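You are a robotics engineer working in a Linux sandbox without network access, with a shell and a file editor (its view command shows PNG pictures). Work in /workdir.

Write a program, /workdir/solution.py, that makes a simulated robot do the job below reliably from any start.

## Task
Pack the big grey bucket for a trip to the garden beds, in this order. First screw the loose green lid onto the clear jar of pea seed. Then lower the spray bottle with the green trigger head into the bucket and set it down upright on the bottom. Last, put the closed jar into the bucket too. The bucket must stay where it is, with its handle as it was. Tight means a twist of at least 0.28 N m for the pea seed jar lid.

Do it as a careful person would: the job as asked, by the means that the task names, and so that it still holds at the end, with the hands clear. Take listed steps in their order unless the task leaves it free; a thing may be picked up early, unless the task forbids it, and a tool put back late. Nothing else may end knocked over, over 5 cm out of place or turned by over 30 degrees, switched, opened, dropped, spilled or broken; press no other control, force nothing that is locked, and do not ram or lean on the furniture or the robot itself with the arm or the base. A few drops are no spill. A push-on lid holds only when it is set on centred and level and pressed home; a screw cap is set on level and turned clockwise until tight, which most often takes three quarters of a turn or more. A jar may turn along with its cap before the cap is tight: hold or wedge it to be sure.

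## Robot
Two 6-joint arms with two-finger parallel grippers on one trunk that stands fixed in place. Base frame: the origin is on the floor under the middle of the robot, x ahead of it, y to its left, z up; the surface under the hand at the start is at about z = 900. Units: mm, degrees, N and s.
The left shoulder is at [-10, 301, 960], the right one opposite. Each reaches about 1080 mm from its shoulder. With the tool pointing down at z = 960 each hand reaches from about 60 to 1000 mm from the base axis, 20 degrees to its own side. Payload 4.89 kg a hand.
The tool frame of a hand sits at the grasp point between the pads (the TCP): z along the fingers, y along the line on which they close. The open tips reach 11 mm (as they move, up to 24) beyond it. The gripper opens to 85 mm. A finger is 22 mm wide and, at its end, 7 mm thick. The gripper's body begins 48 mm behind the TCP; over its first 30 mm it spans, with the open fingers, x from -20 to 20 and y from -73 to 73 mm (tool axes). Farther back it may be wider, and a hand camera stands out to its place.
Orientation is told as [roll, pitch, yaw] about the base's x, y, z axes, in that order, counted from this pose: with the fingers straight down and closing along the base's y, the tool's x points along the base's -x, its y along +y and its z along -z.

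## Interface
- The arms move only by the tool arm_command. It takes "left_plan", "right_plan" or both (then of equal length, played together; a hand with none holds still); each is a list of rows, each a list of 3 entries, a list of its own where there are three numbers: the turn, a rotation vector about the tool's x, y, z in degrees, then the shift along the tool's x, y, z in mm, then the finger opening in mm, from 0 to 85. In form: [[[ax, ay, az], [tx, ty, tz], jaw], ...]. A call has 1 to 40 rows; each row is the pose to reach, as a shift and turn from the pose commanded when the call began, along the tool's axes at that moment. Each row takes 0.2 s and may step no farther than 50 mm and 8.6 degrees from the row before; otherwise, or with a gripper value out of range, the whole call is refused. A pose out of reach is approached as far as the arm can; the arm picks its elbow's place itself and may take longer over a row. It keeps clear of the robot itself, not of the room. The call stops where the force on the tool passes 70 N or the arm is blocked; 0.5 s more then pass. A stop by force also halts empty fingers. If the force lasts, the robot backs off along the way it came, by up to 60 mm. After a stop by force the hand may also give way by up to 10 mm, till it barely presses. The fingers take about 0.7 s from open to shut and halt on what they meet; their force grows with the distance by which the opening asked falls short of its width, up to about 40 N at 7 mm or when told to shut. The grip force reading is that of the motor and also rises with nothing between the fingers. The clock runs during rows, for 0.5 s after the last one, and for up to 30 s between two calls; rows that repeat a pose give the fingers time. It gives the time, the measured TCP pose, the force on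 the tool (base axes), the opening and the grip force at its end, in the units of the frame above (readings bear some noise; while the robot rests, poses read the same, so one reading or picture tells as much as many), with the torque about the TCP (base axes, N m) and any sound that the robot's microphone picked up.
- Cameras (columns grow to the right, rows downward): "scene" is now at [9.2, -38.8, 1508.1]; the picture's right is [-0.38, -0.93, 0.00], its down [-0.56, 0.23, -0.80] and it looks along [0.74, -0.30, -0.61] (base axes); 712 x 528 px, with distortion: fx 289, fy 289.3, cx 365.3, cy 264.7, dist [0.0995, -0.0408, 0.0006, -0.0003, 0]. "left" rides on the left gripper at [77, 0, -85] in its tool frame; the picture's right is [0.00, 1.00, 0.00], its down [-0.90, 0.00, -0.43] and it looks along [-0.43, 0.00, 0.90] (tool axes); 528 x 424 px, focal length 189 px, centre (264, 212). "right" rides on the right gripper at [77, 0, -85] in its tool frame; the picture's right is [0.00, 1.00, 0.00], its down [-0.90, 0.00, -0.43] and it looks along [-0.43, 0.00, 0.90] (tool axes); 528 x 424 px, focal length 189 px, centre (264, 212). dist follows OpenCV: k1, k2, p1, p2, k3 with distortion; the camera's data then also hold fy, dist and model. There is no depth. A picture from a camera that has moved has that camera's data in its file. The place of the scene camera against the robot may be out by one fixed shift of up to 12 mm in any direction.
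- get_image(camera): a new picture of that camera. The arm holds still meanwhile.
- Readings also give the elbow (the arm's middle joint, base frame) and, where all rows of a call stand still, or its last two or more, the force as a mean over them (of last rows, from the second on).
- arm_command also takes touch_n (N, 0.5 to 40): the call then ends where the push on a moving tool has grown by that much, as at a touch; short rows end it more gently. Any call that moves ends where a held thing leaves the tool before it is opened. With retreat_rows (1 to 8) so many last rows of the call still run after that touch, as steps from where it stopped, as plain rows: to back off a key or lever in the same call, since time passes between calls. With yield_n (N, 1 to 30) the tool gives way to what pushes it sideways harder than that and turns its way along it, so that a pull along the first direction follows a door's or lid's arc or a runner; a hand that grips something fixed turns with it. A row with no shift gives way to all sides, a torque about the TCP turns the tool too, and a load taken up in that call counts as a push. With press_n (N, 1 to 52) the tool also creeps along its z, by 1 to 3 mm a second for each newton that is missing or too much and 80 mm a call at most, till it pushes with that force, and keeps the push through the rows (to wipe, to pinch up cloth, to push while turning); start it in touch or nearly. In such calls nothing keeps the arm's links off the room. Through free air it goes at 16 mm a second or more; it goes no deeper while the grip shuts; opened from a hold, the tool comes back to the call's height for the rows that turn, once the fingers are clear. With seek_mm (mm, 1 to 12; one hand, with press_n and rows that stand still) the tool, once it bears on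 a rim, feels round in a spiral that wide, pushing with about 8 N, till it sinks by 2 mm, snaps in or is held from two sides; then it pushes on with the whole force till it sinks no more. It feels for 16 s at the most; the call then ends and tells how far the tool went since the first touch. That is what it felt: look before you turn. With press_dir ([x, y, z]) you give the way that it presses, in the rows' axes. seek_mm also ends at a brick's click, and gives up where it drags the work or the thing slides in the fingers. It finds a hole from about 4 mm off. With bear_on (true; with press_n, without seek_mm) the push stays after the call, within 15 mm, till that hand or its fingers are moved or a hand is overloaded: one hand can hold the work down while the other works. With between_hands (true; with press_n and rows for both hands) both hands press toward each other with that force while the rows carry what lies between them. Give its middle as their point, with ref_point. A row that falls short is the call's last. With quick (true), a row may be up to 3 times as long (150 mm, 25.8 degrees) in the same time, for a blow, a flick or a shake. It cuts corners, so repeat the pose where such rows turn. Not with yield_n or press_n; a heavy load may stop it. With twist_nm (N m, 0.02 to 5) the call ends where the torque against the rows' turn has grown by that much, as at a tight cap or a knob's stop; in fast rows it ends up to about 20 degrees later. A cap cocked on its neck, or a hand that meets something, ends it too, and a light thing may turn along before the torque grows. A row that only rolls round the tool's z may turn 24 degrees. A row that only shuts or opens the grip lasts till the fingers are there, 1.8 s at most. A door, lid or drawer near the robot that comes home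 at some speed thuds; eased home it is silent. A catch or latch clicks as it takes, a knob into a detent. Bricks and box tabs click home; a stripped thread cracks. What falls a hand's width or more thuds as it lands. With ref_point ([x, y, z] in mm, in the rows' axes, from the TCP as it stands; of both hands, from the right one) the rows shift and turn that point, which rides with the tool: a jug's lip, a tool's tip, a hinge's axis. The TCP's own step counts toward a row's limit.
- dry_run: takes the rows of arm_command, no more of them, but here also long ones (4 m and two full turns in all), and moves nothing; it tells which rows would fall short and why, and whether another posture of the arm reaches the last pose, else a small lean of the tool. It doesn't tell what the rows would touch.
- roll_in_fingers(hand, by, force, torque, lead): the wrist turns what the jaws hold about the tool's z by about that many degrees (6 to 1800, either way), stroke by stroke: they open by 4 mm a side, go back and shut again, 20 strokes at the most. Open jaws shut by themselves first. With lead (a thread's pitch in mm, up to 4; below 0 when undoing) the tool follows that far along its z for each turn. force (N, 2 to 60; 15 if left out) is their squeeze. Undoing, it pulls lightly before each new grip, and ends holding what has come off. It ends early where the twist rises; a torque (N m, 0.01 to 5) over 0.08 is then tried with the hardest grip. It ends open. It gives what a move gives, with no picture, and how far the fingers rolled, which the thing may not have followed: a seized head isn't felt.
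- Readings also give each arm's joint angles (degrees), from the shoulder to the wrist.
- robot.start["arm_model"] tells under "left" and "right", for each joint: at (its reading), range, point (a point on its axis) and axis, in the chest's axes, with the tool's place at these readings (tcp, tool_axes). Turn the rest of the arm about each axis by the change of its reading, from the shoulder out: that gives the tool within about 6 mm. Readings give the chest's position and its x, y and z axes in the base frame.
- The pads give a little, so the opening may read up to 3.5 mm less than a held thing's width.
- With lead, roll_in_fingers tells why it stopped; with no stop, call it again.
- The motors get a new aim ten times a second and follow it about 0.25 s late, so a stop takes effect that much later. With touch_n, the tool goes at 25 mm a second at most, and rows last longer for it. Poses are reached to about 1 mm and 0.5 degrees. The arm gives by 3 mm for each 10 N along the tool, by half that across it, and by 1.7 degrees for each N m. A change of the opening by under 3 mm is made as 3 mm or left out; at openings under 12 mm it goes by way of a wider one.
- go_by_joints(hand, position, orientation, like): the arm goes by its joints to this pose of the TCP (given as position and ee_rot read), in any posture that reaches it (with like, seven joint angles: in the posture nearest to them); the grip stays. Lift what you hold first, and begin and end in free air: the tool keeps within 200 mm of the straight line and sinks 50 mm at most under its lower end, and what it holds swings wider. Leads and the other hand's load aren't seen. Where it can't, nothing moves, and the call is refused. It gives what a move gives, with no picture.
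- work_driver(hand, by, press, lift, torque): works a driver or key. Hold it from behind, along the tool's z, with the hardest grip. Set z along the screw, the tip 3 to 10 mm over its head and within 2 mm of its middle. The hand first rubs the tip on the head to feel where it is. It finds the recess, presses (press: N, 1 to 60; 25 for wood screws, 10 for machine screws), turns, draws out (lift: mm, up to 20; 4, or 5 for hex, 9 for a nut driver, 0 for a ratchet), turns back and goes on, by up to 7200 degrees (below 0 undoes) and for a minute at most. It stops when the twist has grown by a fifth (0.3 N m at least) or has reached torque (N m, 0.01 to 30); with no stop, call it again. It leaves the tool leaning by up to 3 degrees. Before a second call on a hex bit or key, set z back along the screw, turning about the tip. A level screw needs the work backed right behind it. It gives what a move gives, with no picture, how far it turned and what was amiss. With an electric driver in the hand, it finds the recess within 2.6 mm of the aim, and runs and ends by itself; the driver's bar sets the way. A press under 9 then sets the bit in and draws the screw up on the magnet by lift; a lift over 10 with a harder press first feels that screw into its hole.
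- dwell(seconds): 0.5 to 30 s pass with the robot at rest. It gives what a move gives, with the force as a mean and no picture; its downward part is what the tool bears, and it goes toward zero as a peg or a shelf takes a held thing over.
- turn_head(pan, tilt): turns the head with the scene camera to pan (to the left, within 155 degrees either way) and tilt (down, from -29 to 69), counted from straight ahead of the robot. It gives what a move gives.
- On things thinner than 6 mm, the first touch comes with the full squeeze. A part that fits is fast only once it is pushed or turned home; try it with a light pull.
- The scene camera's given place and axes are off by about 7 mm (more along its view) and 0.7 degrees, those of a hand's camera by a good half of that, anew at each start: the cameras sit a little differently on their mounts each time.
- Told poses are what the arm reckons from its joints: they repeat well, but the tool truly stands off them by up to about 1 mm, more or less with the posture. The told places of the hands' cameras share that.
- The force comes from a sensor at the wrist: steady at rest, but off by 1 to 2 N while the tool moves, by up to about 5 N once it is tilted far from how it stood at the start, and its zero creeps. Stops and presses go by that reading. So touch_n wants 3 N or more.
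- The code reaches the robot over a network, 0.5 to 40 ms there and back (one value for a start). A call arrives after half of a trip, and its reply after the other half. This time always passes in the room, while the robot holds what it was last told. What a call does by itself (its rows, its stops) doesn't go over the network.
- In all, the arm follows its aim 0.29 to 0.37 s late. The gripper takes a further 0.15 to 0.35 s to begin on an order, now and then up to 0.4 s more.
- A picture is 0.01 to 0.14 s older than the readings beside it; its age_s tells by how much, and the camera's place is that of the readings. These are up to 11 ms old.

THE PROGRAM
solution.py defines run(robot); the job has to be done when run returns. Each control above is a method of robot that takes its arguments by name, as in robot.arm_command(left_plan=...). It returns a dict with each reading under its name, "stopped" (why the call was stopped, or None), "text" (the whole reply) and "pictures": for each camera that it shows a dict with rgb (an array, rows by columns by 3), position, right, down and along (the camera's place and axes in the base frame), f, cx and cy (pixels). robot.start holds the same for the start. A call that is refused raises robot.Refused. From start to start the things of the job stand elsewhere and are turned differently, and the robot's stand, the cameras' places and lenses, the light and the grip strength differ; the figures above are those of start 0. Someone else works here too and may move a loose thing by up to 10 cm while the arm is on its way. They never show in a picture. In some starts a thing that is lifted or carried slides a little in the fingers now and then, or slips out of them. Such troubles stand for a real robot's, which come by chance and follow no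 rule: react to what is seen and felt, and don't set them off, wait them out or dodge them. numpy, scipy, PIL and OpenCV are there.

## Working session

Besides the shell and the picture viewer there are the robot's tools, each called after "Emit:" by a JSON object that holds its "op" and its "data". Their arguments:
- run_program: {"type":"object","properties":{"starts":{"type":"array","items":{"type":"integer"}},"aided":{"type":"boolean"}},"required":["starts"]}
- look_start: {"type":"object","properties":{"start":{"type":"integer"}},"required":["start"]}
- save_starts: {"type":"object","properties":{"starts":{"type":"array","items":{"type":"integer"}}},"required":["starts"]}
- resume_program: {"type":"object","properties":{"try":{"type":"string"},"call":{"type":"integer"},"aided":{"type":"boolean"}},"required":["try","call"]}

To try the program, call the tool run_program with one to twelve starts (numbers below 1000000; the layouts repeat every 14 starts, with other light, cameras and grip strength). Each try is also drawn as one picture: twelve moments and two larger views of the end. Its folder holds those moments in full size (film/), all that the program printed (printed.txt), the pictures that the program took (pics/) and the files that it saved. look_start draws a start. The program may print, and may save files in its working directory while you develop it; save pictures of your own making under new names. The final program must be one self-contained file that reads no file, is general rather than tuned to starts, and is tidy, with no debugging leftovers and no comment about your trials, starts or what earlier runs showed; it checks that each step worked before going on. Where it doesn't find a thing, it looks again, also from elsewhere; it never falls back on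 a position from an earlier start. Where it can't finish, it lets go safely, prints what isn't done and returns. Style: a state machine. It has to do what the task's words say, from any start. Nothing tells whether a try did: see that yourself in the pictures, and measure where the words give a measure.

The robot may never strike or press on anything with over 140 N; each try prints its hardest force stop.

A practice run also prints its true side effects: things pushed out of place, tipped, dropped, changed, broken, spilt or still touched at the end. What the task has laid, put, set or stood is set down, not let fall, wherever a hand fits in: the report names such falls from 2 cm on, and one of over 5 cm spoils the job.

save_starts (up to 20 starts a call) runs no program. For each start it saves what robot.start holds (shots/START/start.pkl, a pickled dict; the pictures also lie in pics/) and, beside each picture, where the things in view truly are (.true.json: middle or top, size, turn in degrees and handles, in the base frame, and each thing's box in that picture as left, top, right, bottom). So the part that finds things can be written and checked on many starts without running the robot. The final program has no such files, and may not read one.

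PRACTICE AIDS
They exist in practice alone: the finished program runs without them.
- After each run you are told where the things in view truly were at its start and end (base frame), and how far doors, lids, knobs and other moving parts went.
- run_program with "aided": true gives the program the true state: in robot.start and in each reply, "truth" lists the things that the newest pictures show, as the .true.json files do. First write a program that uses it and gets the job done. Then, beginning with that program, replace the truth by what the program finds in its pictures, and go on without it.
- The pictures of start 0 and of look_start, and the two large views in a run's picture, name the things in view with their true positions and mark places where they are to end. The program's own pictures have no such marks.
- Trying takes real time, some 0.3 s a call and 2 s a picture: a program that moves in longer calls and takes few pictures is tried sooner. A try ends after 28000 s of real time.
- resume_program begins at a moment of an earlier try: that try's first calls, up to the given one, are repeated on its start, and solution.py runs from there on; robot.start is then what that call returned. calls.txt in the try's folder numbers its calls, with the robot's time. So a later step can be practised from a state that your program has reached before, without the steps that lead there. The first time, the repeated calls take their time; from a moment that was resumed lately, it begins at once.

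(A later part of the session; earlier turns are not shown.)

```bash
cd /workdir && cat src/b_vision.py src/c_room.py
```

```text
# ---------------------------------------------------------------------------------------------
# Seeing. A shape is a list of convex parts, each given by its corners in the thing's own frame.
# ---------------------------------------------------------------------------------------------
LID_SHAPE = [np.r_[circle(LID_RADIUS, 0.0), circle(LID_RADIUS, LID_HEIGHT - 1.0),
                   circle(LID_RADIUS - 1.0, LID_HEIGHT)]]
CAPPED_SHAPE = [np.r_[LID_SHAPE[0] + (JAR_CLOSED_HEIGHT - LID_HEIGHT) * UP, circle(BAND_RADIUS, BAND_HEIGHT - 1.0)]]
BAND_SHAPE = [circle(BAND_RADIUS, BAND_HEIGHT)]
HEAD_SHAPE = [rounded_box((-33.6, -11.6, 204.6), (44.1, 11.6, BOTTLE_HEIGHT), 3.6),
              rounded_box((-35.2, -9.6, 190.7), (13.9, 9.6, 210.0), 3.6)]
BUCKET_SHAPE = [np.r_[circle(BUCKET_FOOT_RADIUS, 2.0, 72), circle(BUCKET_RIM_RADIUS - 8.0, BUCKET_HEIGHT - 20.0, 72)],
                np.r_[circle(BUCKET_RIM_RADIUS, BUCKET_HEIGHT - 8.0, 72), circle(BUCKET_RIM_RADIUS, BUCKET_HEIGHT, 72)]]

# How freely a fit may shift along x, y, z and turn about them.
SLIDING, SLIDING_AND_TURNING = (30, 30, 0, 0, 0, 0), (30, 30, 0, 0, 0, 30)
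BETWEEN_PADS, BETWEEN_PADS_AND_TIPPING = (15, 1, 15, 0, 0, 0), (15, 1, 15, 0, 5, 0)

Edges = namedtuple("Edges", "points pixels normals")    # model points and where they were seen
Sighting = namedtuple("Sighting", "place support view edges")


class Camera:
    """What is known of one camera: its white level and how it sits off its told place."""

    def __init__(self, picture):
        self.offset = np.zeros(6)
        self.white = np.ones(3)
        view = View(picture, self)
        pixels = view.project(lattice(range(380, 680, 10), range(-350, 350, 10), [TABLE]))
        wood = view.sample(view.rgb, pixels[view.shows(pixels)])
        level = np.median(wood.mean(1))
        wood = wood[wood.mean(1) > 0.75 * level]
        unclipped = wood[wood.max(1) < 250.0]
        cast = np.median(unclipped / unclipped.mean(1, keepdims=True), 0) if len(unclipped) > 30 else 1.0
        self.white = self.white * cast * level


class View:
    """One picture, with colours counted from the white of the table."""

    def __init__(self, picture, camera):
        self.camera = camera
        self.told = Place(np.asarray(picture["position"], float),
                          np.column_stack([picture[axis] for axis in ("right", "down", "along")]))
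        self.focal = np.array([picture["f"], picture.get("fy", picture["f"])])
        self.centre = np.array([picture["cx"], picture["cy"]]) - 0.5
        self.distortion = np.asarray(picture.get("dist", np.zeros(5)), float)
        self.rgb = (picture["rgb"] / camera.white).astype(np.float32)
        self.smooth = cv2.GaussianBlur(self.rgb, (0, 0), 0.7)
        red, green, blue = cv2.split(self.smooth)
        self.excess = green - np.maximum(red, blue)
        self.green = self.excess / (green + 0.1)

    def eye(self, offset=None):
        offset = self.camera.offset if offset is None else offset
        return Place(self.told.carry(offset[:3]), self.told.R @ turn(offset[3:], 1.0))

    def project(self, points, offset=None):
        local = self.eye(offset).local(points)
        x, y = (local[..., i] / np.maximum(local[..., 2], 1.0) for i in (0, 1))
        k1, k2, p1, p2, k3 = self.distortion
        r2 = np.minimum(x * x + y * y, 2.5)
        gain = 1.0 + r2 * (k1 + r2 * (k2 + r2 * k3))
        bent = np.stack([x * gain + 2 * p1 * x * y + p2 * (r2 + 2 * x * x),
                         y * gain + 2 * p2 * x * y + p1 * (r2 + 2 * y * y)], -1)
        return bent * self.focal + self.centre

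    def on_level(self, pixel, z):
        """The point at height z that a pixel shows, or None."""
        flat = np.reshape((np.asarray(pixel, float) - self.centre) / self.focal, (1, 1, 2))
        eye = self.eye()
        ray = eye.R @ np.append(cv2.undistortPoints(flat, np.eye(3), self.distortion).ravel(), 1.0)
        return eye.p + ray * (z - eye.p[2]) / ray[2] if ray[2] * (z - eye.p[2]) > 0 else None

    def shows(self, pixels):
        rows, columns = self.green.shape
        return np.all((pixels > 2) & (pixels < (columns - 3, rows - 3)), -1)

    @staticmethod
    def sample(image, pixels):
        """Bilinear values of an image at any array of pixel positions."""
        flat = np.clip(pixels.reshape(-1, 2), -1e4, 1e4).astype(np.float32)
        padded = np.resize(flat, (len(flat) // 512 + 1, 512, 2))
        values = cv2.remap(image, padded, None, cv2.INTER_LINEAR, borderMode=cv2.BORDER_REPLICATE)
        return values.reshape((-1,) + image.shape[2:])[:len(flat)].reshape(pixels.shape[:-1] + image.shape[2:])

    def outline(self, shape, place):
        """Points round the silhouette of a shape, with their pixels and outward normals."""
        hulls = []
        for part in shape:
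            pixels = self.project(place.carry(part)).astype(np.float32)
            order = cv2.convexHull(pixels, returnPoints=False).ravel()
            hulls.append((part[order], pixels[order]))
        found = []
        for corners, pixels in hulls:
            sides = np.roll(pixels, -1, 0) - pixels
            ends = np.r_[0.0, np.cumsum(np.linalg.norm(sides, axis=1))]
            along = np.linspace(0.0, ends[-1], int(np.clip(ends[-1] / 1.5, 24, 160)), endpoint=False)
            i = np.searchsorted(ends, along, "right") - 1
            share = (along - ends[i]) / np.maximum(ends[i + 1] - ends[i], 1e-9)
            points = corners[i] + share[:, None] * (np.roll(corners, -1, 0)[i] - corners[i])
            normals = unit(np.c_[sides[i, 1], -sides[i, 0]] + 1e-9)
            seen = self.project(place.carry(points))
            free = [all(other is pixels or cv2.pointPolygonTest(other, tuple(q), False) < 0 for _, other in hulls)
                    for q in seen + 1.5 * normals]
            found.append((points[free], seen[free], normals[free]))
        return Edges(*map(np.concatenate, zip(*found)))

    def green_edges(self, outline, reach):
        """Where, within reach of an outline, green gives way to something else."""
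        steps = np.arange(-reach - 2.0, reach + 2.01, 0.25)
        probes = outline.pixels[:, None] + steps[:, None] * outline.normals[:, None]
        green = self.sample(self.green, probes)
        fall = np.minimum(green[:, :-10], 0.25) - np.maximum(green[:, 10:], 0.0)
        rough = np.argmax(fall - 0.003 * np.abs(steps[5:-5]), 1)
        colour = self.sample(self.smooth, probes)
        change = np.linalg.norm(colour[:, 7:-3] - colour[:, 3:-7], axis=2)
        weights = change ** 4 * (np.abs(np.arange(change.shape[1]) - rough[:, None]) <= 7) + 1e-12
        shift = weights @ steps[5:-5] / weights.sum(1)
        good = (fall[np.arange(len(rough)), rough] > 0.055) & self.shows(outline.pixels)
        pixels = outline.pixels + shift[:, None] * outline.normals
        return Edges(outline.points[good], pixels[good], outline.normals[good])

    def green_lines(self, outline, reach):
        """Where, within reach of an outline, a thin green line runs."""
        steps = np.arange(-reach - 4.0, reach + 4.01, 0.25)
        probes = outline.pixels[:, None] + steps[:, None] * outline.normals[:, None]
        excess = np.maximum(self.sample(self.excess, probes), 0.0)
        ridge = excess[:, 14:-14] - (excess[:, :-28] + excess[:, 28:]) / 2
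        height = ridge.max(1)
        weights = np.maximum(ridge - 0.5 * height[:, None], 0.0) + 1e-12
        weights *= np.abs(np.arange(ridge.shape[1]) - ridge.argmax(1)[:, None]) <= 10
        shift = weights @ steps[14:-14] / weights.sum(1)
        good = (height > 0.016) & self.shows(outline.pixels)
        pixels = outline.pixels + shift[:, None] * outline.normals
        return Edges(outline.points[good], pixels[good], outline.normals[good])

    def plain_edges(self, outline, reach):
        """Where, within reach of an outline, a plain grey surface ends."""
        steps = np.arange(-reach - 2.0, reach + 2.01, 0.25)
        colour = self.sample(self.smooth, outline.pixels[:, None] + steps[:, None] * outline.normals[:, None])
        inner, outer = colour[:, 2:-10], colour[:, 10:-2]
        change = np.linalg.norm(outer - inner, axis=2) * (np.ptp(inner, axis=2) < 0.12)
        change *= np.exp(-0.5 * (steps[6:-6] / reach) ** 2)
        peak = change.argmax(1)
        weights = change ** 4 * (np.abs(np.arange(change.shape[1]) - peak[:, None]) <= 5) + 1e-12
        shift = weights @ steps[6:-6] / weights.sum(1)
        good = (change.max(1) > 0.06) & self.shows(outline.pixels)
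        pixels = outline.pixels + shift[:, None] * outline.normals
        return Edges(outline.points[good], pixels[good], outline.normals[good])

    def misfit(self, edges, place, offset=None):
        return np.sum((self.project(place.carry(edges.points), offset) - edges.pixels) * edges.normals, 1)

    def adjust(self, edges, guess, freedom, slack):
        """Shifts and turns a place to fit edges; freedom is the leeway of its x, y, z and three turns."""
        free = np.flatnonzero(freedom)

        def moved(numbers):
            change = np.zeros(6)
            change[free] = numbers * np.take(freedom, free)
            return Place(guess.p + change[:3], turn(change[3:], 1.0) @ guess.R)

        fit = least_squares(lambda v: np.r_[self.misfit(edges, moved(v)), 0.5 * v],
                            np.zeros(len(free)), loss="cauchy", f_scale=slack, max_nfev=25)
        return moved(fit.x)

    def fit(self, shape, guess, freedom, trace, reaches=(6.0, 4.0, 2.0, 2.0)):
        """Lays a shape over its picture, which trace finds near an outline."""
        place, loose = guess, np.maximum(freedom, (0, 0, 5, 0, 0, 0))
        for reach in reaches:
            outline = self.outline(shape, place)
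            edges = trace(outline, reach)
            if len(edges.points) < 10:
                return Sighting(guess, 0.0, self, edges)
            place = self.adjust(edges, place, loose, reach / 4.0)
        close = np.abs(self.misfit(edges, place)) < 1.0
        edges = Edges(*(column[close] for column in edges))
        rise = place.p[2] - guess.p[2]
        if not freedom[2]:
            eye = self.eye().p
            if abs(rise) > 8.0 + 0.1 * abs(eye[2] - guess.p[2]):
                return Sighting(guess, 0.0, self, edges)
            place = self.adjust(edges, Place(place.p - rise * UP, place.R), freedom, 4.0)
        return Sighting(place, close.sum() / len(outline.points), self, edges)

    def green_patches(self):
        """The pixels of each solid green patch."""
        patches = []
        for least in (0.06, 0.13):                       # a sheen takes away much of the green
            mask = cv2.morphologyEx((self.green > least).astype(np.uint8), cv2.MORPH_OPEN, np.ones((3, 3), np.uint8))
            count, labels, stats, _ = cv2.connectedComponentsWithStats(mask)
            patches += [np.argwhere(labels == i)[:, ::-1].astype(float)
                        for i in range(1, count) if stats[i, cv2.CC_STAT_AREA] >= 30]
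        return patches

    def silhouette(self, shape, place):
        drawn = np.zeros(self.green.shape, np.uint8)
        for part in shape:
            pixels = np.clip(self.project(place.carry(part)), -2000, 2000)
            cv2.fillConvexPoly(drawn, cv2.convexHull(np.round(pixels * 8).astype(np.int32)), 1, shift=3)
        return drawn

    def overlap(self, patch, shape, place):
        """Intersection over union of a patch and the silhouette of a shape."""
        drawn = self.silhouette(shape, place)
        shared = drawn[patch[:, 1].astype(int), patch[:, 0].astype(int)].sum()
        return shared / (len(patch) + drawn.sum() - shared)

    def without(self, shape, place):
        """This view with the green of a known thing taken out, so that it is not taken for another."""
        view = copy.copy(self)
        view.green = self.green * (1 - cv2.dilate(self.silhouette(shape, place), np.ones((7, 7), np.uint8)))
        return view


def region(near):
    """The lower and upper x, y to search: the table, or the part of it near a point."""
    if near is None:
        return TABLE_TOP
    return np.clip(near[:2] + np.array([[-NEARBY], [NEARBY]]), *TABLE_TOP)


def within(point, bounds):
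    return point is not None and np.all((bounds[0] < point[:2]) & (point[:2] < bounds[1]))


def best_sighting(sightings, least):
    best = max(sightings, key=lambda s: s.support, default=None)
    return best if best and best.support >= least else None


def on_edge(middle, heading):
    """The place of a lid that stands on its edge with its top toward a heading."""
    return place_of(aim(middle - LID_HEIGHT / 2.0 * toward(heading), heading, -90.0))


def find_lid(view, bounds, floor, heading=0.0):
    """The lid, lying level or standing on its edge."""
    sightings = []
    for patch in view.green_patches():
        low, high = (view.on_level(patch.mean(0), floor + z) for z in (LID_HEIGHT / 2.0, LID_RADIUS))
        if within(low, bounds):
            guesses = [standing(*low[:2], floor, heading)] + [on_edge(high, heading + by) for by in range(-75, 91, 15)]
            overlaps = [view.overlap(patch, LID_SHAPE, guess) for guess in guesses]
            if overlaps[0] > max(0.5, max(overlaps) - 0.1):
                sightings.append(view.fit(LID_SHAPE, guesses[0], SLIDING, view.green_edges))
            elif max(overlaps) > 0.6:
                sightings.append(view.fit(LID_SHAPE, guesses[np.argmax(overlaps)], SLIDING_AND_TURNING, view.green_edges))
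    return best_sighting(sightings, 0.6)


def is_hollow(lid):
    """Whether a sighting of the level lid shows its inside, which is shaded near the wall."""
    def greens(radii):
        rings = np.array([circle(radius, LID_HEIGHT) for radius in radii])
        return lid.view.sample(lid.view.smooth, lid.view.project(lid.place.carry(rings)))[..., 1]

    return np.median(greens(range(21, 25)).min(0)) < 0.88 * np.median(greens(range(4, 10)))


def find_bottle(view, bounds, floor, heading=None):
    """The upright spray bottle, known by its head. Its x axis points to the nozzle, whose side may be known."""
    sightings = []
    for patch in view.green_patches():
        middle = view.on_level(patch.mean(0), floor + HEAD_MIDDLE)
        if not within(middle, bounds):
            continue
        guesses = [standing(*(middle - 2.0 * toward(h))[:2], floor, h) for h in range(0, 360, 10)]
        overlaps = [view.overlap(patch, HEAD_SHAPE, guess) for guess in guesses]
        if max(overlaps) > 0.45:
            first = int(np.argmax(overlaps))
            ways = [view.fit(HEAD_SHAPE, guess, SLIDING_AND_TURNING, view.green_edges)
                    for guess in (guesses[first], guesses[first - 18])
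                    if heading is None or abs(wrap(guess.heading - heading)) < 91.0]
            sightings.append(max(ways, key=lambda s: s.support + nozzle_evidence(view, s.place)))
    return best_sighting(sightings, 0.5)


def nozzle_evidence(view, bottle):
    """How plain and white the picture is where the nozzle should be."""
    colours = view.sample(view.rgb, view.project(bottle.carry(lattice([49, 52, 55], [-4, 0, 4], [212, 217, 222]))))
    return float(np.median(np.minimum(colours.min(1), 1.0)))


def find_open_jar(view, bounds, floor, heading=0.0):
    """The open jar, known by the green band round its neck."""
    step = 1.5
    xs, ys = (np.arange(low, high, step) for low, high in bounds.T)
    pixels = view.project(lattice(xs, ys, [floor + BAND_HEIGHT]))
    plan = (np.clip(view.sample(view.green, pixels), 0.0, 0.2) * view.shows(pixels)).reshape(len(xs), len(ys))
    plan = cv2.morphologyEx(plan, cv2.MORPH_TOPHAT, cv2.getStructuringElement(cv2.MORPH_ELLIPSE, (13, 13)))
    radius = np.hypot(*np.mgrid[-26:27, -26:27]) * step
    band, beside = np.abs(radius - BAND_RADIUS) < 1.6, (np.abs(radius - 34.0) < 2.5) | (np.abs(radius - 19.5) < 2.5)
    score = cv2.filter2D(plan, -1, (band / band.sum() - beside / beside.sum()).astype(np.float32))
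    peaks = np.argwhere((score > 0.012) & (score == cv2.dilate(score, np.ones((31, 31), np.uint8))))
    guesses = [standing(xs[i], ys[j], floor, heading) for i, j in peaks]
    return best_sighting([view.fit(BAND_SHAPE, guess, SLIDING, view.green_lines, (3, 2, 2)) for guess in guesses], 0.5)


def find_closed_jar(view, bounds, floor, heading=0.0):
    """The upright jar, known by the lid on it."""
    sightings = []
    for patch in view.green_patches():
        middle = view.on_level(patch.mean(0), floor + CAPPED_SHAPE[0][:, 2].mean())
        if within(middle, bounds):
            guess = standing(*middle[:2], floor, heading)
            if view.overlap(patch, CAPPED_SHAPE, guess) > 0.5:
                sightings.append(view.fit(CAPPED_SHAPE, guess, SLIDING, view.green_edges))
    return best_sighting(sightings, 0.6)


def bucket_scores(view, centres, blur):
    """For each centre, how much the picture has a bucket's edges there and plain grey between them."""
    smooth = cv2.GaussianBlur(view.rgb, (0, 0), blur)
    slopes = np.dstack([cv2.Sobel(smooth.mean(2), -1, *order, scale=blur / 3.0) for order in ((1, 0), (0, 1))])
    rough = cv2.blur(np.abs(view.smooth - cv2.GaussianBlur(view.smooth, (0, 0), 2.0)).mean(2), (5, 5))
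    plain = (np.ptp(smooth, axis=2) < 0.12) & (rough < 0.02) & (smooth.mean(2) < 0.92)

    def radius(height):
        return BUCKET_FOOT_RADIUS + BUCKET_FLARE * height

    def wall(bearings, heights, radii):
        return centres[:, None] + np.stack(np.broadcast_arrays(
            radii * np.cos(bearings), radii * np.sin(bearings), heights), -1)

    to_eye = view.eye().p - centres
    facing = np.arctan2(to_eye[:, 1:2], to_eye[:, :1])
    grazing = np.arccos(np.minimum(radius(to_eye[:, 2:]) / np.hypot(to_eye[:, :1], to_eye[:, 1:2]), 1.0))
    heights, full = np.linspace(10.0, 230.0, 9), np.linspace(-math.pi, math.pi, 41)
    curves = [wall(facing + full, BUCKET_HEIGHT, BUCKET_RIM_RADIUS),
              wall(facing + grazing * np.linspace(-1.0, 1.0, 9), 2.0, BUCKET_FOOT_RADIUS),
              wall(facing + grazing, heights, radius(heights)), wall(facing - grazing, heights, radius(heights))]
    responses = []
    for curve in curves:
        pixels = view.project(curve)
        middles, along = (pixels[:, 1:] + pixels[:, :-1]) / 2, unit(np.diff(pixels, axis=1) + 1e-6)
        slope = view.sample(slopes, middles)
        across = np.abs(slope[..., 0] * along[..., 1] - slope[..., 1] * along[..., 0])
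        responses.append(np.clip(across - 2.0 * np.abs(np.sum(slope * along, -1)), -0.05, 0.15) * view.shows(middles))
    inside = view.project(np.concatenate([wall(facing + full[::4], z, 0.75 * radius(z)) for z in (30, 140, 250)], 1))
    filled = (view.sample(plain.astype(np.float32), inside) * view.shows(inside)).mean(1)
    return np.concatenate(responses, 1).mean(1) / 0.15 + 0.5 * filled


def find_bucket(view, bounds, floor, heading=0.0):
    """The upright bucket, known by its outline."""
    step = 10.0 if bounds is TABLE_TOP else 5.0
    centres = lattice(*(np.arange(low, high, step) for low, high in bounds.T), [floor])
    centre = centres[np.argmax(bucket_scores(view, centres, 2.0))]
    centres = centre + lattice(*[np.arange(-12.0, 13.0, 2.0)] * 2, [0.0])
    scores = bucket_scores(view, centres, 1.2)
    if scores.max() < 0.65:
        return None
    guess = standing(*centres[np.argmax(scores)], heading)
    return best_sighting([view.fit(BUCKET_SHAPE, guess, SLIDING, view.plain_edges, (4.0, 3.0, 2.0))], 0.45)


def find_in_hand(view, tool, grip, shape, freedom):
    """The grip on a held shape as the hand's camera sees it; the thing may have slid between the pads."""
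    view = copy.copy(view)
    view.told = tool.inverse().then(view.told)
    held = grip.inverse()
    shape, down = [held.carry(part) for part in shape], -UP @ tool.R * (1, 0, 1)
    kept = view.fit(shape, standing(0, 0, 0), freedom, view.green_edges, (3, 2, 2))
    slid = max((view.fit(shape, standing(*down * by), freedom, view.green_edges, (10, 6, 3, 2, 2))
                for by in (0, 12, 24, 36)), key=lambda s: s.support)
    best = slid if slid.support > kept.support + 0.1 else kept
    return best_sighting([best._replace(place=best.place.then(held).inverse())], 0.35)


def calibrate(camera, sightings):
    """Finds how a hand's camera sits from sightings of one thing. Gives its place, or None if it did not keep it."""
    spread = np.array([3.0, 3.0, 3.0, 0.35, 0.35, 0.35])

    def misfits(numbers):
        offset, place = numbers[:6], standing(*numbers[6:], sightings[-1].place.p[2])
        return np.concatenate([offset / spread] + [
            s.view.misfit(s.edges, place, offset) * 12.0 / math.sqrt(len(s.edges.points)) for s in sightings])

    camera.offset = least_squares(misfits, np.r_[camera.offset, sightings[-1].place.p[:2]]).x[:6]
    places = [s.view.adjust(s.edges, s.place, SLIDING, 4.0) for s in sightings]
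    if max(apart(place.p, places[-1].p) for place in places) > 2.5:
        camera.offset = np.zeros(6)
        return None
    return places[-1]


# ---------------------------------------------------------------------------------------------
# Room to move. Arrays of places with any leading axes are judged at once.
# ---------------------------------------------------------------------------------------------
def balls(points, radius):
    return np.c_[points, np.full(len(points), float(radius))]


def hand_balls(opening):
    """The gripper and its camera as balls in the tool frame."""
    tip, pad = np.interp(opening, [22, 58, 75, 85], [23, 20, 15, 11]), opening / 2
    joints = np.array([[0, pad + 3, tip - 7], [0, pad + 5, tip - 32], [0, pad + 24, tip - 45], [0, 61, -80]])
    finger = between(joints, (2, 2, 4))
    fingers = [finger * (1, side, 1) + (x, 0, 0) for side in (-1, 1) for x in (-9, 9)]
    return np.r_[balls(np.concatenate(fingers), 7), balls(lattice([0], [-25, 0, 25], [-70, -90]), 22),
                 balls(lattice([0], [0], np.arange(-115, -241, -25)), 40),
                 balls(lattice([-45], [-10, 10], [-89, -101, -113]), 10), balls(lattice([50], [0], [-105]), 14),
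                 balls(lattice([70, 89], [-7, 7], [-89, -100, -110]), 8)]


# A solid is a list of upright slabs with round ends: from x, to x, radius, from z, to z.
Body = namedtuple("Body", "slabs balls")
BODIES = {
    "lid": Body([(0, 0, LID_RADIUS, 0, LID_HEIGHT)], balls(circle(LID_RADIUS - 7, 7, 12), 8)),
    "jar": Body([(0, 0, JAR_RADIUS, 0, 80), (0, 0, LID_RADIUS, 0, JAR_CLOSED_HEIGHT)],
                np.r_[balls(circle(JAR_RADIUS - 5, 5, 12), 5), balls(lattice([0], [0], [34, 55, 76]), JAR_RADIUS)]),
    "bottle": Body([(0, 0, BOTTLE_RADIUS, 0, 125), (0, 0, 27, 0, 145), (0, 0, 17, 0, 195), (36, 42, 8, 150, 205),
                    (-27, 47, 13, 190, BOTTLE_HEIGHT)],
                   np.r_[balls(circle(BOTTLE_RADIUS - 5, 5, 12), 5), balls(lattice([0], [0], [37, 60, 83, 106]), 37),
                         balls(lattice([-24, 10, 45], [0], [HEAD_MIDDLE]), 14), balls(lattice([40], [0], [160, 185]), 10)]),
}


def off_slab(points, slab):
    x0, x1, radius, z0, z1 = slab
    x, y, z = np.moveaxis(points, -1, 0)
    beside = np.sqrt((x - np.clip(x, x0, x1)) ** 2 + y * y) - radius
    beyond = np.maximum(z0 - z, z - z1)
    return np.where((beside > 0) & (beyond > 0), np.sqrt(beside * beside + beyond * beyond), np.maximum(beside, beyond))


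def off_bucket(points):
    """Distance to the bucket's wall and to the ring that holds its rim, spout and hanging handle."""
    r, z = np.sqrt(points[..., 0] ** 2 + points[..., 1] ** 2), points[..., 2]
    wall = np.abs(r - BUCKET_FOOT_RADIUS + 2.0 - BUCKET_FLARE * z) - 2.0
    beside, beyond = np.maximum(np.abs(r - 142.0) - 14.0, 0.0), np.maximum(np.abs(z - BUCKET_HEIGHT + 20.0) - 20.0, 0.0)
    return np.minimum(np.where(z < BUCKET_HEIGHT, wall, np.inf), np.sqrt(beside * beside + beyond * beyond))


def off_things(things, points, radii):
    """The least distance from a set of balls to the things, given by name and place."""
    least = np.full(points.shape[:-2], np.inf)
    for name, thing in things.items():
        local = thing.local(points)
        for distance in [off_bucket(local)] if name == "bucket" else [off_slab(local, s) for s in BODIES[name].slabs]:
            least = np.minimum(least, (distance - radii).min(-1))
    return least


class Arm:
    """One arm's joints and links, worked out from the place of its tool."""

    def __init__(self, start, side):
        model = start["arm_model"][side]
        points, axes = np.add(model["point"], start["chest position"]), np.array(model["axis"])
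        across = unit(axes[1])
        self.base, self.sense, self.ranges = points[0], axes[0][2], np.array(model["range"])
        self.upper, self.lower = (np.linalg.norm(np.cross(points[j] - points[i], across)) for i, j in ((1, 3), (3, 4)))
        self.sideways = abs((points[5] - points[0]) @ across)
        self.wrist = np.linalg.norm(np.cross(points[6] - points[5], axes[6]))
        self.hand = abs((np.add(model["tcp"], start["chest position"]) - points[5]) @ axes[6])

    def bearing(self, point):
        return heading_of(point - self.base)

    def solve(self, tool, flipped):
        """The joint angles, the reach to spare, and the middles of balls that fill forearm and wrist."""
        def dot(a, b):
            return np.sum(a * b, -1)

        fingers = tool.R[..., 2]
        wrist = tool.p - self.hand * fingers
        x, y, _ = np.moveaxis(wrist - self.base, -1, 0)
        swing = np.arctan2(y, x) - np.arcsin(np.clip(self.sense * self.sideways / np.hypot(x, y), -1.0, 1.0))
        out = np.stack([np.cos(swing), np.sin(swing), 0.0 * swing], -1)
        across = np.cross(UP, out)
        link = unit(np.cross(fingers, across) + 1e-9) * (-1.0 if flipped else 1.0)
        bend = wrist - self.wrist * link
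        far, high = dot(bend - self.base, out), bend[..., 2] - self.base[2]
        span = np.hypot(far, high)
        elbow = np.arccos(np.clip((span ** 2 - self.upper ** 2 - self.lower ** 2) / (2 * self.upper * self.lower), -1, 1))
        shoulder = np.arctan2(far, high) - np.arctan2(self.lower * np.sin(elbow), self.upper + self.lower * np.cos(elbow))
        joints = np.degrees(np.stack([
            self.sense * swing, shoulder, 0.0 * swing, elbow,
            math.pi / 2 + shoulder + elbow - np.arctan2(dot(link, out), link[..., 2]),
            np.arctan2(dot(fingers, np.cross(across, link)), self.sense * dot(fingers, across)),
            self.sense * np.arctan2(dot(tool.R[..., 1], link), -dot(tool.R[..., 0], link))], -1))
        joints[..., 4] = wrap(joints[..., 4] - self.ranges[4].mean()) + self.ranges[4].mean()
        corners = [self.base + self.upper * (np.sin(shoulder)[..., None] * out + np.cos(shoulder)[..., None] * UP),
                   bend - self.sense * self.sideways * across, bend, wrist]
        spare = np.minimum(self.upper + self.lower - span, np.hypot(x, y) - self.sideways - 30.0)
        return joints, spare, between(np.stack(corners, -2), (7, 3, 2))

    def room(self, tool, things, opening, flipped=False):
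        """For each place along paths of the tool: how far, in mm or its like, the arm is from any trouble."""
        joints, spare, links = self.solve(tool, flipped)
        joints = np.unwrap(joints, period=360.0, axis=-2)
        leeway = np.minimum(joints - self.ranges[:, 0], self.ranges[:, 1] - joints)[..., [0, 1, 3, 4, 6]].min(-1)
        leeway = np.minimum(leeway, 70.0 - np.abs(np.abs(joints[..., 5]) - 90.0))
        hand = hand_balls(opening)
        points = np.concatenate([tool.carry(hand[:, :3]), links], -2)
        radii = np.r_[hand[:, 3], np.full(links.shape[-2], LINK_RADIUS)]
        over_table = np.where(points[..., 0] > TABLE_EDGE - radii, points[..., 2] - radii - TABLE, np.inf).min(-1)
        off_trunk = (np.hypot(points[..., 0], points[..., 1]) - radii).min(-1) - TRUNK_RADIUS
        return np.min([1.5 * (spare - 8.0), 3.0 * leeway, 3.0 * over_table, off_trunk, off_things(things, points, radii)], 0)
```

```bash
cd /workdir && cat src/d_plan.py src/e_hand.py dev/tail.py; ls; ls runs | tail -15
```

```text
# ---------------------------------------------------------------------------------------------
# Planning. A grip is the place of the tool in the frame of what it holds.
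# ---------------------------------------------------------------------------------------------
Load = namedtuple("Load", "name grip")
NO_LOAD = Load(None, Place(np.zeros(3), FINGERS_DOWN))
Plan = namedtuple("Plan", "room path load")


def grip_at(height, heading=0.0, lean=0.0):
    """The grip on a thing's axis with the fingers leaning along its x."""
    return place_of(aim((0.0, 0.0, height), heading, lean, 0.0)).then(NO_LOAD.grip)


def corner_grip(lean):
    """The grip on the lid with leaning fingers, whose lowest corners are just above its lower face."""
    axes = grip_at(0.0, 0.0, lean).R
    return Place(2.5 * UP - axes @ (math.copysign(11.0, lean), 0.0, 20.0), axes)


def short_of(tool, by):
    """The aim of an empty hand so far back from a place of the tool."""
    return aim_of(Place(tool.p - by * tool.R[:, 2], tool.R @ FINGERS_DOWN))


def room_for_load(aims, load, things):
    others, spheres = {name: place for name, place in things.items() if name != load.name}, BODIES[load.name].balls
    return off_things(others, place_of(aims).carry(spheres[:, :3]), spheres[:, 3])


def room_along(arm, aims, load, things, opening, flipped=False):
    """The room that arm and load have at each aim of one or more paths."""
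    others = {name: place for name, place in things.items() if name != load.name}
    room = arm.room(place_of(aims).then(load.grip), others, opening, flipped)
    return np.minimum(room, room_for_load(aims, load, things)) if load.name else room


def roomiest(judge, bounds):
    """The numbers within bounds for which judge, given many sets at once, finds the most room."""
    def cramp(numbers):
        room, cost = judge(numbers)
        least = room.min(-1)
        return cost - least + 3.0 * np.log(np.exp((least[:, None] - room) / 3.0).sum(-1))

    found = differential_evolution(cramp, bounds, maxiter=45, popsize=10, tol=0.0, seed=0, polish=False,
                                   recombination=0.9, vectorized=True, updating="deferred")
    return found.x[:, None]


LOWERING_BOUNDS = [(30, 58), (-270, 270), (-270, 270), (-80, 80), (-80, 80), (0.5, 4), (0, 35), (0.5, 3)]


def lowering(arm, bucket, numbers):
    """Paths from above the rim to the bucket's floor. They end straight down, but may begin tilted to spare reach."""
    radius, direction, heading, entry_x, entry_y, slide_rate, tilt, tilt_rate = numbers[:, :, None]
    high = np.linspace(1.0, 0.0, 13)
    free = np.maximum(1.2 * high - 0.2, 0.0)
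    spot_x, spot_y = radius * np.cos(np.radians(direction)), radius * np.sin(np.radians(direction))
    foot = np.stack(np.broadcast_arrays(spot_x + (entry_x - spot_x) * free ** slide_rate,
                                        spot_y + (entry_y - spot_y) * free ** slide_rate,
                                        BUCKET_FLOOR + high * (BUCKET_HEIGHT + 22.0 + 0.6 * tilt)), -1)
    return aim(bucket.p + foot, heading, tilt * free ** tilt_rate, arm.bearing(bucket.p))


def judge_lowering(arm, load, things, numbers, lead_in=None):
    """The room along each lowering, and what else speaks against it."""
    path = lowering(arm, things["bucket"], numbers)
    if lead_in is not None:
        path = np.concatenate([lead_in, path], 1)
    room = room_along(arm, path, load, things, RELEASE_OPENING[load.name])
    radius, direction, heading, tilt = numbers[[0, 1, 2, 6]]
    if load.name == "jar":
        return room, 0.03 * tilt
    left_for_jar = np.interp(np.abs(wrap(heading - direction)), [0, 60, 120, 180], [10, 16, 11, 1]) + (radius - 48) / 2
    return np.c_[room, left_for_jar], 0.2 * tilt


def plan_lowering(arm, load, things, like=None):
    """The best way into the bucket for a gripped load, if asked with a heading like a given one."""
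    headings = (-270, 270) if like is None else (like - 20, like + 20)
    best = roomiest(lambda numbers: judge_lowering(arm, load, things, numbers),
                    LOWERING_BOUNDS[:2] + [headings] + LOWERING_BOUNDS[3:])
    return Plan(judge_lowering(arm, load, things, best)[0].min(), lowering(arm, things["bucket"], best)[0], load)


def plan_head_grip(arm, things, side, camera):
    """The best lean for a grip on the bottle's head from behind (side 0) or from the nozzle (side 180)."""
    bottle = aim_of(things["bottle"])
    ahead = bottle[5] + wrap(arm.bearing(things["bucket"].p) + side - bottle[5])

    def load_for(lean):
        return Load("bottle", grip_at(HEAD_GRIP, camera, -lean if side else lean))

    def judge(numbers):
        load = load_for(numbers[-1][:, None])
        fingers = things["bottle"].then(load.grip).R[:, 0, :, 2]
        turned = aim(at_height(0.25 * arm.base + 0.75 * bottle[:3], TABLE + 100.0), numbers[2])
        lead_in = np.broadcast_arrays(aim(bottle[:3] - STAND_OFF * fingers, bottle[5]), bottle, raised(bottle, 50.0), turned)
        return judge_lowering(arm, load, things, numbers[:-1], between(np.stack(lead_in, 1), (1, 1, 3)))

    leans = (10, 33) if side else (10, 39)               # more would bring the palm onto the head
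    best = roomiest(judge, LOWERING_BOUNDS[:2] + [(ahead - 75, ahead + 75)] + LOWERING_BOUNDS[3:] + [leans])
    room, cost = judge(best)
    return Plan(room.min() - cost[0], lowering(arm, things["bucket"], best[:-1])[0], load_for(best[-1, 0]))


def plan_travel(arm, start, goal, load, things, opening, flipped):
    """The shortest roomy route between two aims: straight, or up, across and down."""
    routes, pulls = [], (0.0, 0.15, 0.3, -0.3)           # toward the shoulder, as shares of the distance
    for heading in start[5] + wrap(goal[5] - start[5]) + np.array([0.0, -360.0, 360.0]):
        end = np.r_[goal[:5], heading]
        routes.append([start, start, end, end])
        for level, *pull in itertools.product((0, 1050, 1130, 1200, 1270, 1340), pulls, pulls):
            over = np.array([start, end])
            over[:, :2] += np.c_[pull] * (arm.base[:2] - over[:, :2])
            over[:, 2] = np.maximum(over[:, 2], level or over[:, 2].max())
            routes.append([start, over[0], over[1], end])
    routes = np.array(routes)
    aims = between(routes, (8, 24, 8))
    room = room_along(arm, aims, load, things, opening, flipped)
    steps = np.linalg.norm(np.diff(aims, axis=1, prepend=aims[:, :1]) * (1, 1, 1, 3, 3, 2), axis=2)
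    gone = np.cumsum(steps, 1)
    near_ends = np.minimum(room[0, 0] + 0.1 * gone, room[:, -1].max() + 0.1 * (gone[:, -1:] - gone))
    cost = gone[:, -1] + 50.0 * (np.minimum(near_ends, ROOMY) - room).max(1)
    if load.name:                                        # a load keeps well over other things and off the table's edge
        low = np.maximum(TIGHT - room_for_load(raised(aims, -ROOMY), load, things), 0.0)
        near_edge = np.maximum(TABLE_EDGE + 200.0 - aims[..., 0], 0.0)
        cost += np.sum(steps * (0.5 * low + 0.02 * near_edge), 1)
    best = np.argmin(cost)
    cramped_start = max(2.0 * TIGHT - room[0, 0], 0.0)
    return Plan(room[best].min() + cramped_start, routes[best], load)


# ---------------------------------------------------------------------------------------------
# Moving
# ---------------------------------------------------------------------------------------------
PARKED = {"left": aim((400.0, 420.0, 1330.0), 0.0), "right": aim((400.0, -450.0, 1330.0), 0.0)}
LEVEL_LEAN = 87.0                                        # of a hand that holds the jar from the side
WRIST_TURNED = aim((540.0, -330.0, 1350.0), 205.0, LEVEL_LEAN, 25.0)


def camera_at(point, *angles):
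    """The aim of an empty hand that brings its camera to a point."""
    return aim(point - place_of(aim(point, *angles)).R @ FINGERS_DOWN @ CAMERA_ON_TOOL, *angles)


def vantage(target, heading, lean, distance):
    """The aim of an empty hand whose camera sees a target from a distance, clear of the fingers."""
    sight = turn(UP, heading) @ turn((0, 1, 0), -lean - 15.0) @ -UP
    return camera_at(target - distance * sight, heading, lean)


class Hand:
    """One arm with its gripper and camera. Both hands share the readings and the places of the things."""

    def __init__(self, robot, side, readings, things):
        self.robot, self.side, self.readings, self.things = robot, side, readings, things
        self.arm, self.camera = Arm(robot.start, side), Camera(robot.start["pictures"][side])
        self.load, self.flipped, self.opening = NO_LOAD, False, 85.0
        self.trail = []                                  # the way by which the tool went into close quarters

    def reading(self, name):
        return np.asarray(self.readings[f"{self.side}_{name}"], float)

    @property
    def tool(self):
        axes = Rotation.from_euler("xyz", self.reading("ee_rot"), degrees=True).as_matrix() @ FINGERS_DOWN
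        return Place(self.reading("position"), axes)

    @property
    def aim(self):
        return aim_of(self.tool.then(self.load.grip.inverse()))

    @property
    def gap(self):
        return float(self.reading("finger_gap"))

    def room(self, aims, load=None, flipped=None):
        return room_along(self.arm, np.asarray(aims), load or self.load, self.things, max(self.gap, self.opening),
                          self.flipped if flipped is None else flipped)

    def look(self):
        reply = self.robot.get_image(camera=self.side)
        self.readings.update(reply)
        return View(reply["pictures"][self.side], self.camera)

    def command(self, turns, shifts, **options):
        """Plays rows and tells why they were stopped, if they were."""
        rows = [[list(map(float, w)), list(map(float, d)), self.opening] for w, d in zip(turns, shifts)]
        self.readings.update(self.robot.arm_command(**{f"{self.side}_plan": rows}, **options))
        return self.readings["stopped"]

    def keep_still(self, **options):
        return self.command(np.zeros((3, 3)), np.zeros((3, 3)), **options)

    def set_fingers(self, opening):
        self.opening = float(opening)
        self.keep_still()

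    def follow(self, waypoints, step=30.0, **options):
        """Goes through aims by steps of so many mm, and tells why it was stopped, if it was."""
        here, waypoints = self.aim, np.array(waypoints, float)
        waypoints[:, 5] -= 360.0 * round((waypoints[0, 5] - here[5]) / 360.0)
        waypoints = np.r_[[here], waypoints]
        legs = np.diff(waypoints, axis=0)
        turns = np.linalg.norm(legs[:, 3:5], axis=1) + np.abs(legs[:, 5])
        shifts = np.linalg.norm(legs[:, :3], axis=1) + np.radians(turns) * np.linalg.norm(self.load.grip.p)
        counts = np.ceil(np.maximum(shifts / step, turns / 5.0) + 1e-6).astype(int)
        tools = place_of(between(waypoints, counts)).then(self.load.grip)
        for first in range(1, len(tools.p), 28):
            rows = np.minimum(np.arange(first, min(first + 28, len(tools.p) + 1)), len(tools.p) - 1)
            relative = self.tool.inverse().then(Place(tools.p[rows], tools.R[rows]))
            stopped = self.command(Rotation.from_matrix(relative.R).as_rotvec(degrees=True), relative.p, **options)
            if not stopped and np.linalg.norm(self.tool.p - tools.p[rows[-1]]) > 8.0:
                stopped = "it fell short of its path"
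            if stopped:
                break
        reached = np.argmin(np.linalg.norm(tools.p - self.tool.p, axis=1))
        self.trail += [Place(tools.p[i], tools.R[i]) for i in np.r_[0, np.cumsum(counts)] if i < reached] + [self.tool]
        return stopped

    def move(self, *waypoints, **options):
        stopped = self.follow(waypoints, **options)
        if stopped:
            raise Trouble(f"the {self.side} arm was stopped: {stopped}")

    def withdraw(self):
        """Goes back along the trail, which is shifted as far as the tool has been since."""
        if self.trail:
            shift, held = self.tool.then(self.trail[-1].inverse()), self.load.grip.inverse()
            way = np.array([aim_of(shift.then(place).then(held)) for place in reversed(self.trail)])
            way[:, 5] = np.unwrap(way[:, 5], period=360.0)
            self.go(way, 12.0)

    def legs_to(self, *goals):
        """The legs of a route round the things to the first of the goals that has room, else to the roomiest."""
        plans = []
        for goal in goals:
            if self.room([goal])[0] > TIGHT:
                plans.append(plan_travel(self.arm, self.aim, goal, self.load, self.things,
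                                         max(self.gap, self.opening), self.flipped))
                if plans[-1].room > ROOMY / 2:
                    break
        plan = max(plans, key=lambda p: p.room, default=None)
        if plan is None or plan.room < TIGHT:
            raise Trouble(f"the {self.side} arm has no clear way to go")
        return [leg for leg in zip(plan.path, plan.path[1:]) if np.abs(leg[1] - leg[0]).max() > 0.01]

    def go(self, way, step=None):
        """Moves for good: the way is not to be retraced."""
        try:
            self.move(*way, step=step or (25.0 if self.load.name else 40.0))
        finally:
            self.trail = []

    def travel(self, *goals):
        for leg in self.legs_to(*goals):
            self.go(leg)

    def change_posture(self, goal, flipped):
        """Turns the wrist over, high above the table."""
        tool = place_of(goal).then(NO_LOAD.grip)
        angles = Rotation.from_matrix(tool.R @ FINGERS_DOWN).as_euler("xyz", degrees=True)
        self.readings.update(self.robot.go_by_joints(
            hand=self.side, position=tool.p.tolist(), orientation=angles.tolist(),
            like=self.arm.solve(tool, flipped)[0].tolist()))
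        self.flipped = bool(self.reading("joint angles")[5] < 0.0)
        if self.flipped != flipped:
            raise Trouble(f"the {self.side} wrist did not turn over")

    def park(self):
        if self.flipped:
            self.travel(WRIST_TURNED)
            self.change_posture(PARKED[self.side], False)
        elif np.abs(self.aim - PARKED[self.side]).max() > 5.0:
            self.travel(PARKED[self.side])


# ===== development harness =====
import pickle, traceback
np.set_printoptions(suppress=True, linewidth=220, precision=1)
_NAMES = {'pea seed jar': 'jar', 'pea seed jar lid': 'lid', 'plant mister': 'bottle', 'bucket': 'bucket'}
_say = print
def print(*a):
    with open('log.txt', 'a') as f: _say(*a, file=f)
class _Spy:
    def __init__(s, robot):
        s._r = robot; s.start = robot.start; s.Refused = robot.Refused; s.truth = {}; s.shots = []; s.n = 0; s.state = ''; s.job = None; s.last = dict(robot.start)
        s._take(robot.start)
    def _take(s, rep):
        s.last.update(rep); s.fresh = set()
        for t in rep.get('truth') or []:
            if isinstance(t, dict) and t.get('yaw') is not None and t['name'] in _NAMES: s.truth[_NAMES[t['name']]] = t; s.fresh.add(_NAMES[t['name']])
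    def __getattr__(s, name):
        f = getattr(s._r, name)
        def g(**kw):
            rep = f(**kw); s.n += 1; s._take(rep)
            if name == 'get_image':
                pic = dict(rep['pictures'][kw['camera']]); j = s.job
                hand = {'left': j.left, 'right': j.right}.get(kw['camera'])
                cam = hand.camera if hand else j.scene
                pic.update(cam=kw['camera'], state=s.state, n=s.n, truth={k: s.truth[k] for k in s.fresh}, offset=cam.offset.copy(), white=cam.white.copy(),
                           things={k: tuple(v) for k, v in j.things.items()}, readings={k: v for k, v in s.last.items() if k.startswith(('left_', 'right_'))},
                           load=hand and (hand.load.name, tuple(hand.load.grip)))
                s.shots.append(pic)
            else:
                known = ('time_s','left_','right_','chest','head pan','left joints','right joints')
                extra = [l[:200] for l in rep['text'].split('\n') if l.strip() and not l.startswith(known)]
                extra = [l[:100] for l in extra]
                if extra: print('   #%d' % s.n, name, extra)
            return rep
        return g
def _true(name):
    t = _S.truth.get(name)
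    if not t: return None
    c = np.array(t['centre'], float); h = t['yaw']
    if name == 'bottle': h = wrap(h + 180); c = c - 10 * toward(h)
    return np.r_[c[:2], t['foot_top_z'][0], h, t['tilt']]
def _fmt(x):
    if isinstance(x, Sighting): return f'<{aim_of(x.place)} sup {x.support:.2f}>'
    if isinstance(x, (float, np.floating)): return f'{x:.2f}'
    if isinstance(x, str): return x[:60]
    return str(x)
def NOTE(tag, *a):
    if tag == 'state':
        _S.state = a[0]
        print(f'== {a[0]} #{_S.n} t={_S.last.get("time_s")}')
    elif tag == 'in hand':
        name, hand, s = a
        if s is None: s = Sighting(hand.load.grip, -1.0, None, None)
        seen = aim_of(hand.tool.then(s.place.inverse()))
        print(f'   [{len(_S.shots)-1}] in hand {name} gap {hand.gap} F {hand.reading("finger_force")} {hand.reading("wrist_force")} believed {hand.aim} seen {seen} sup {s.support:.2f} true {_true(name)}')
    else: print('  ', tag, *map(_fmt, a))
_find = Job.find
def _spied_find(self, name, view, *a, **k):
    s = _find(self, name, view, *a, **k); t = _true(name)
    if s is None: print(f'   [{len(_S.shots)-1}] {name} NOT FOUND true {t}')
    else: print(f'   [{len(_S.shots)-1}] {name} {np.r_[s.place.p[:2], s.place.heading]} sup {s.support:.2f}', '' if t is None else f'err {np.r_[s.place.p[:2] - t[:2], wrap(s.place.heading - t[3]) if name == "bottle" else 0]}')
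    return s
Job.find = _spied_find
def run(robot):
    global _S
    _S = _Spy(robot); job = _S.job = Job(_S)
    try: job.run()
    except Exception: print(traceback.format_exc()[-900:]); _say(_S.state, traceback.format_exc()[-150:])
    pickle.dump(_S.shots, open('shots.pkl', 'wb'))
dev
pics
runs
shots
solution.py
src
src_v15
src_v20
src_v23
start0
025_start113
025_start114
025_start99
026_start112
026_start115
026_start116
026_start117
026_start118
026_start119
026_start120
026_start121
026_start122
026_start123
026_start124
026_start125
```

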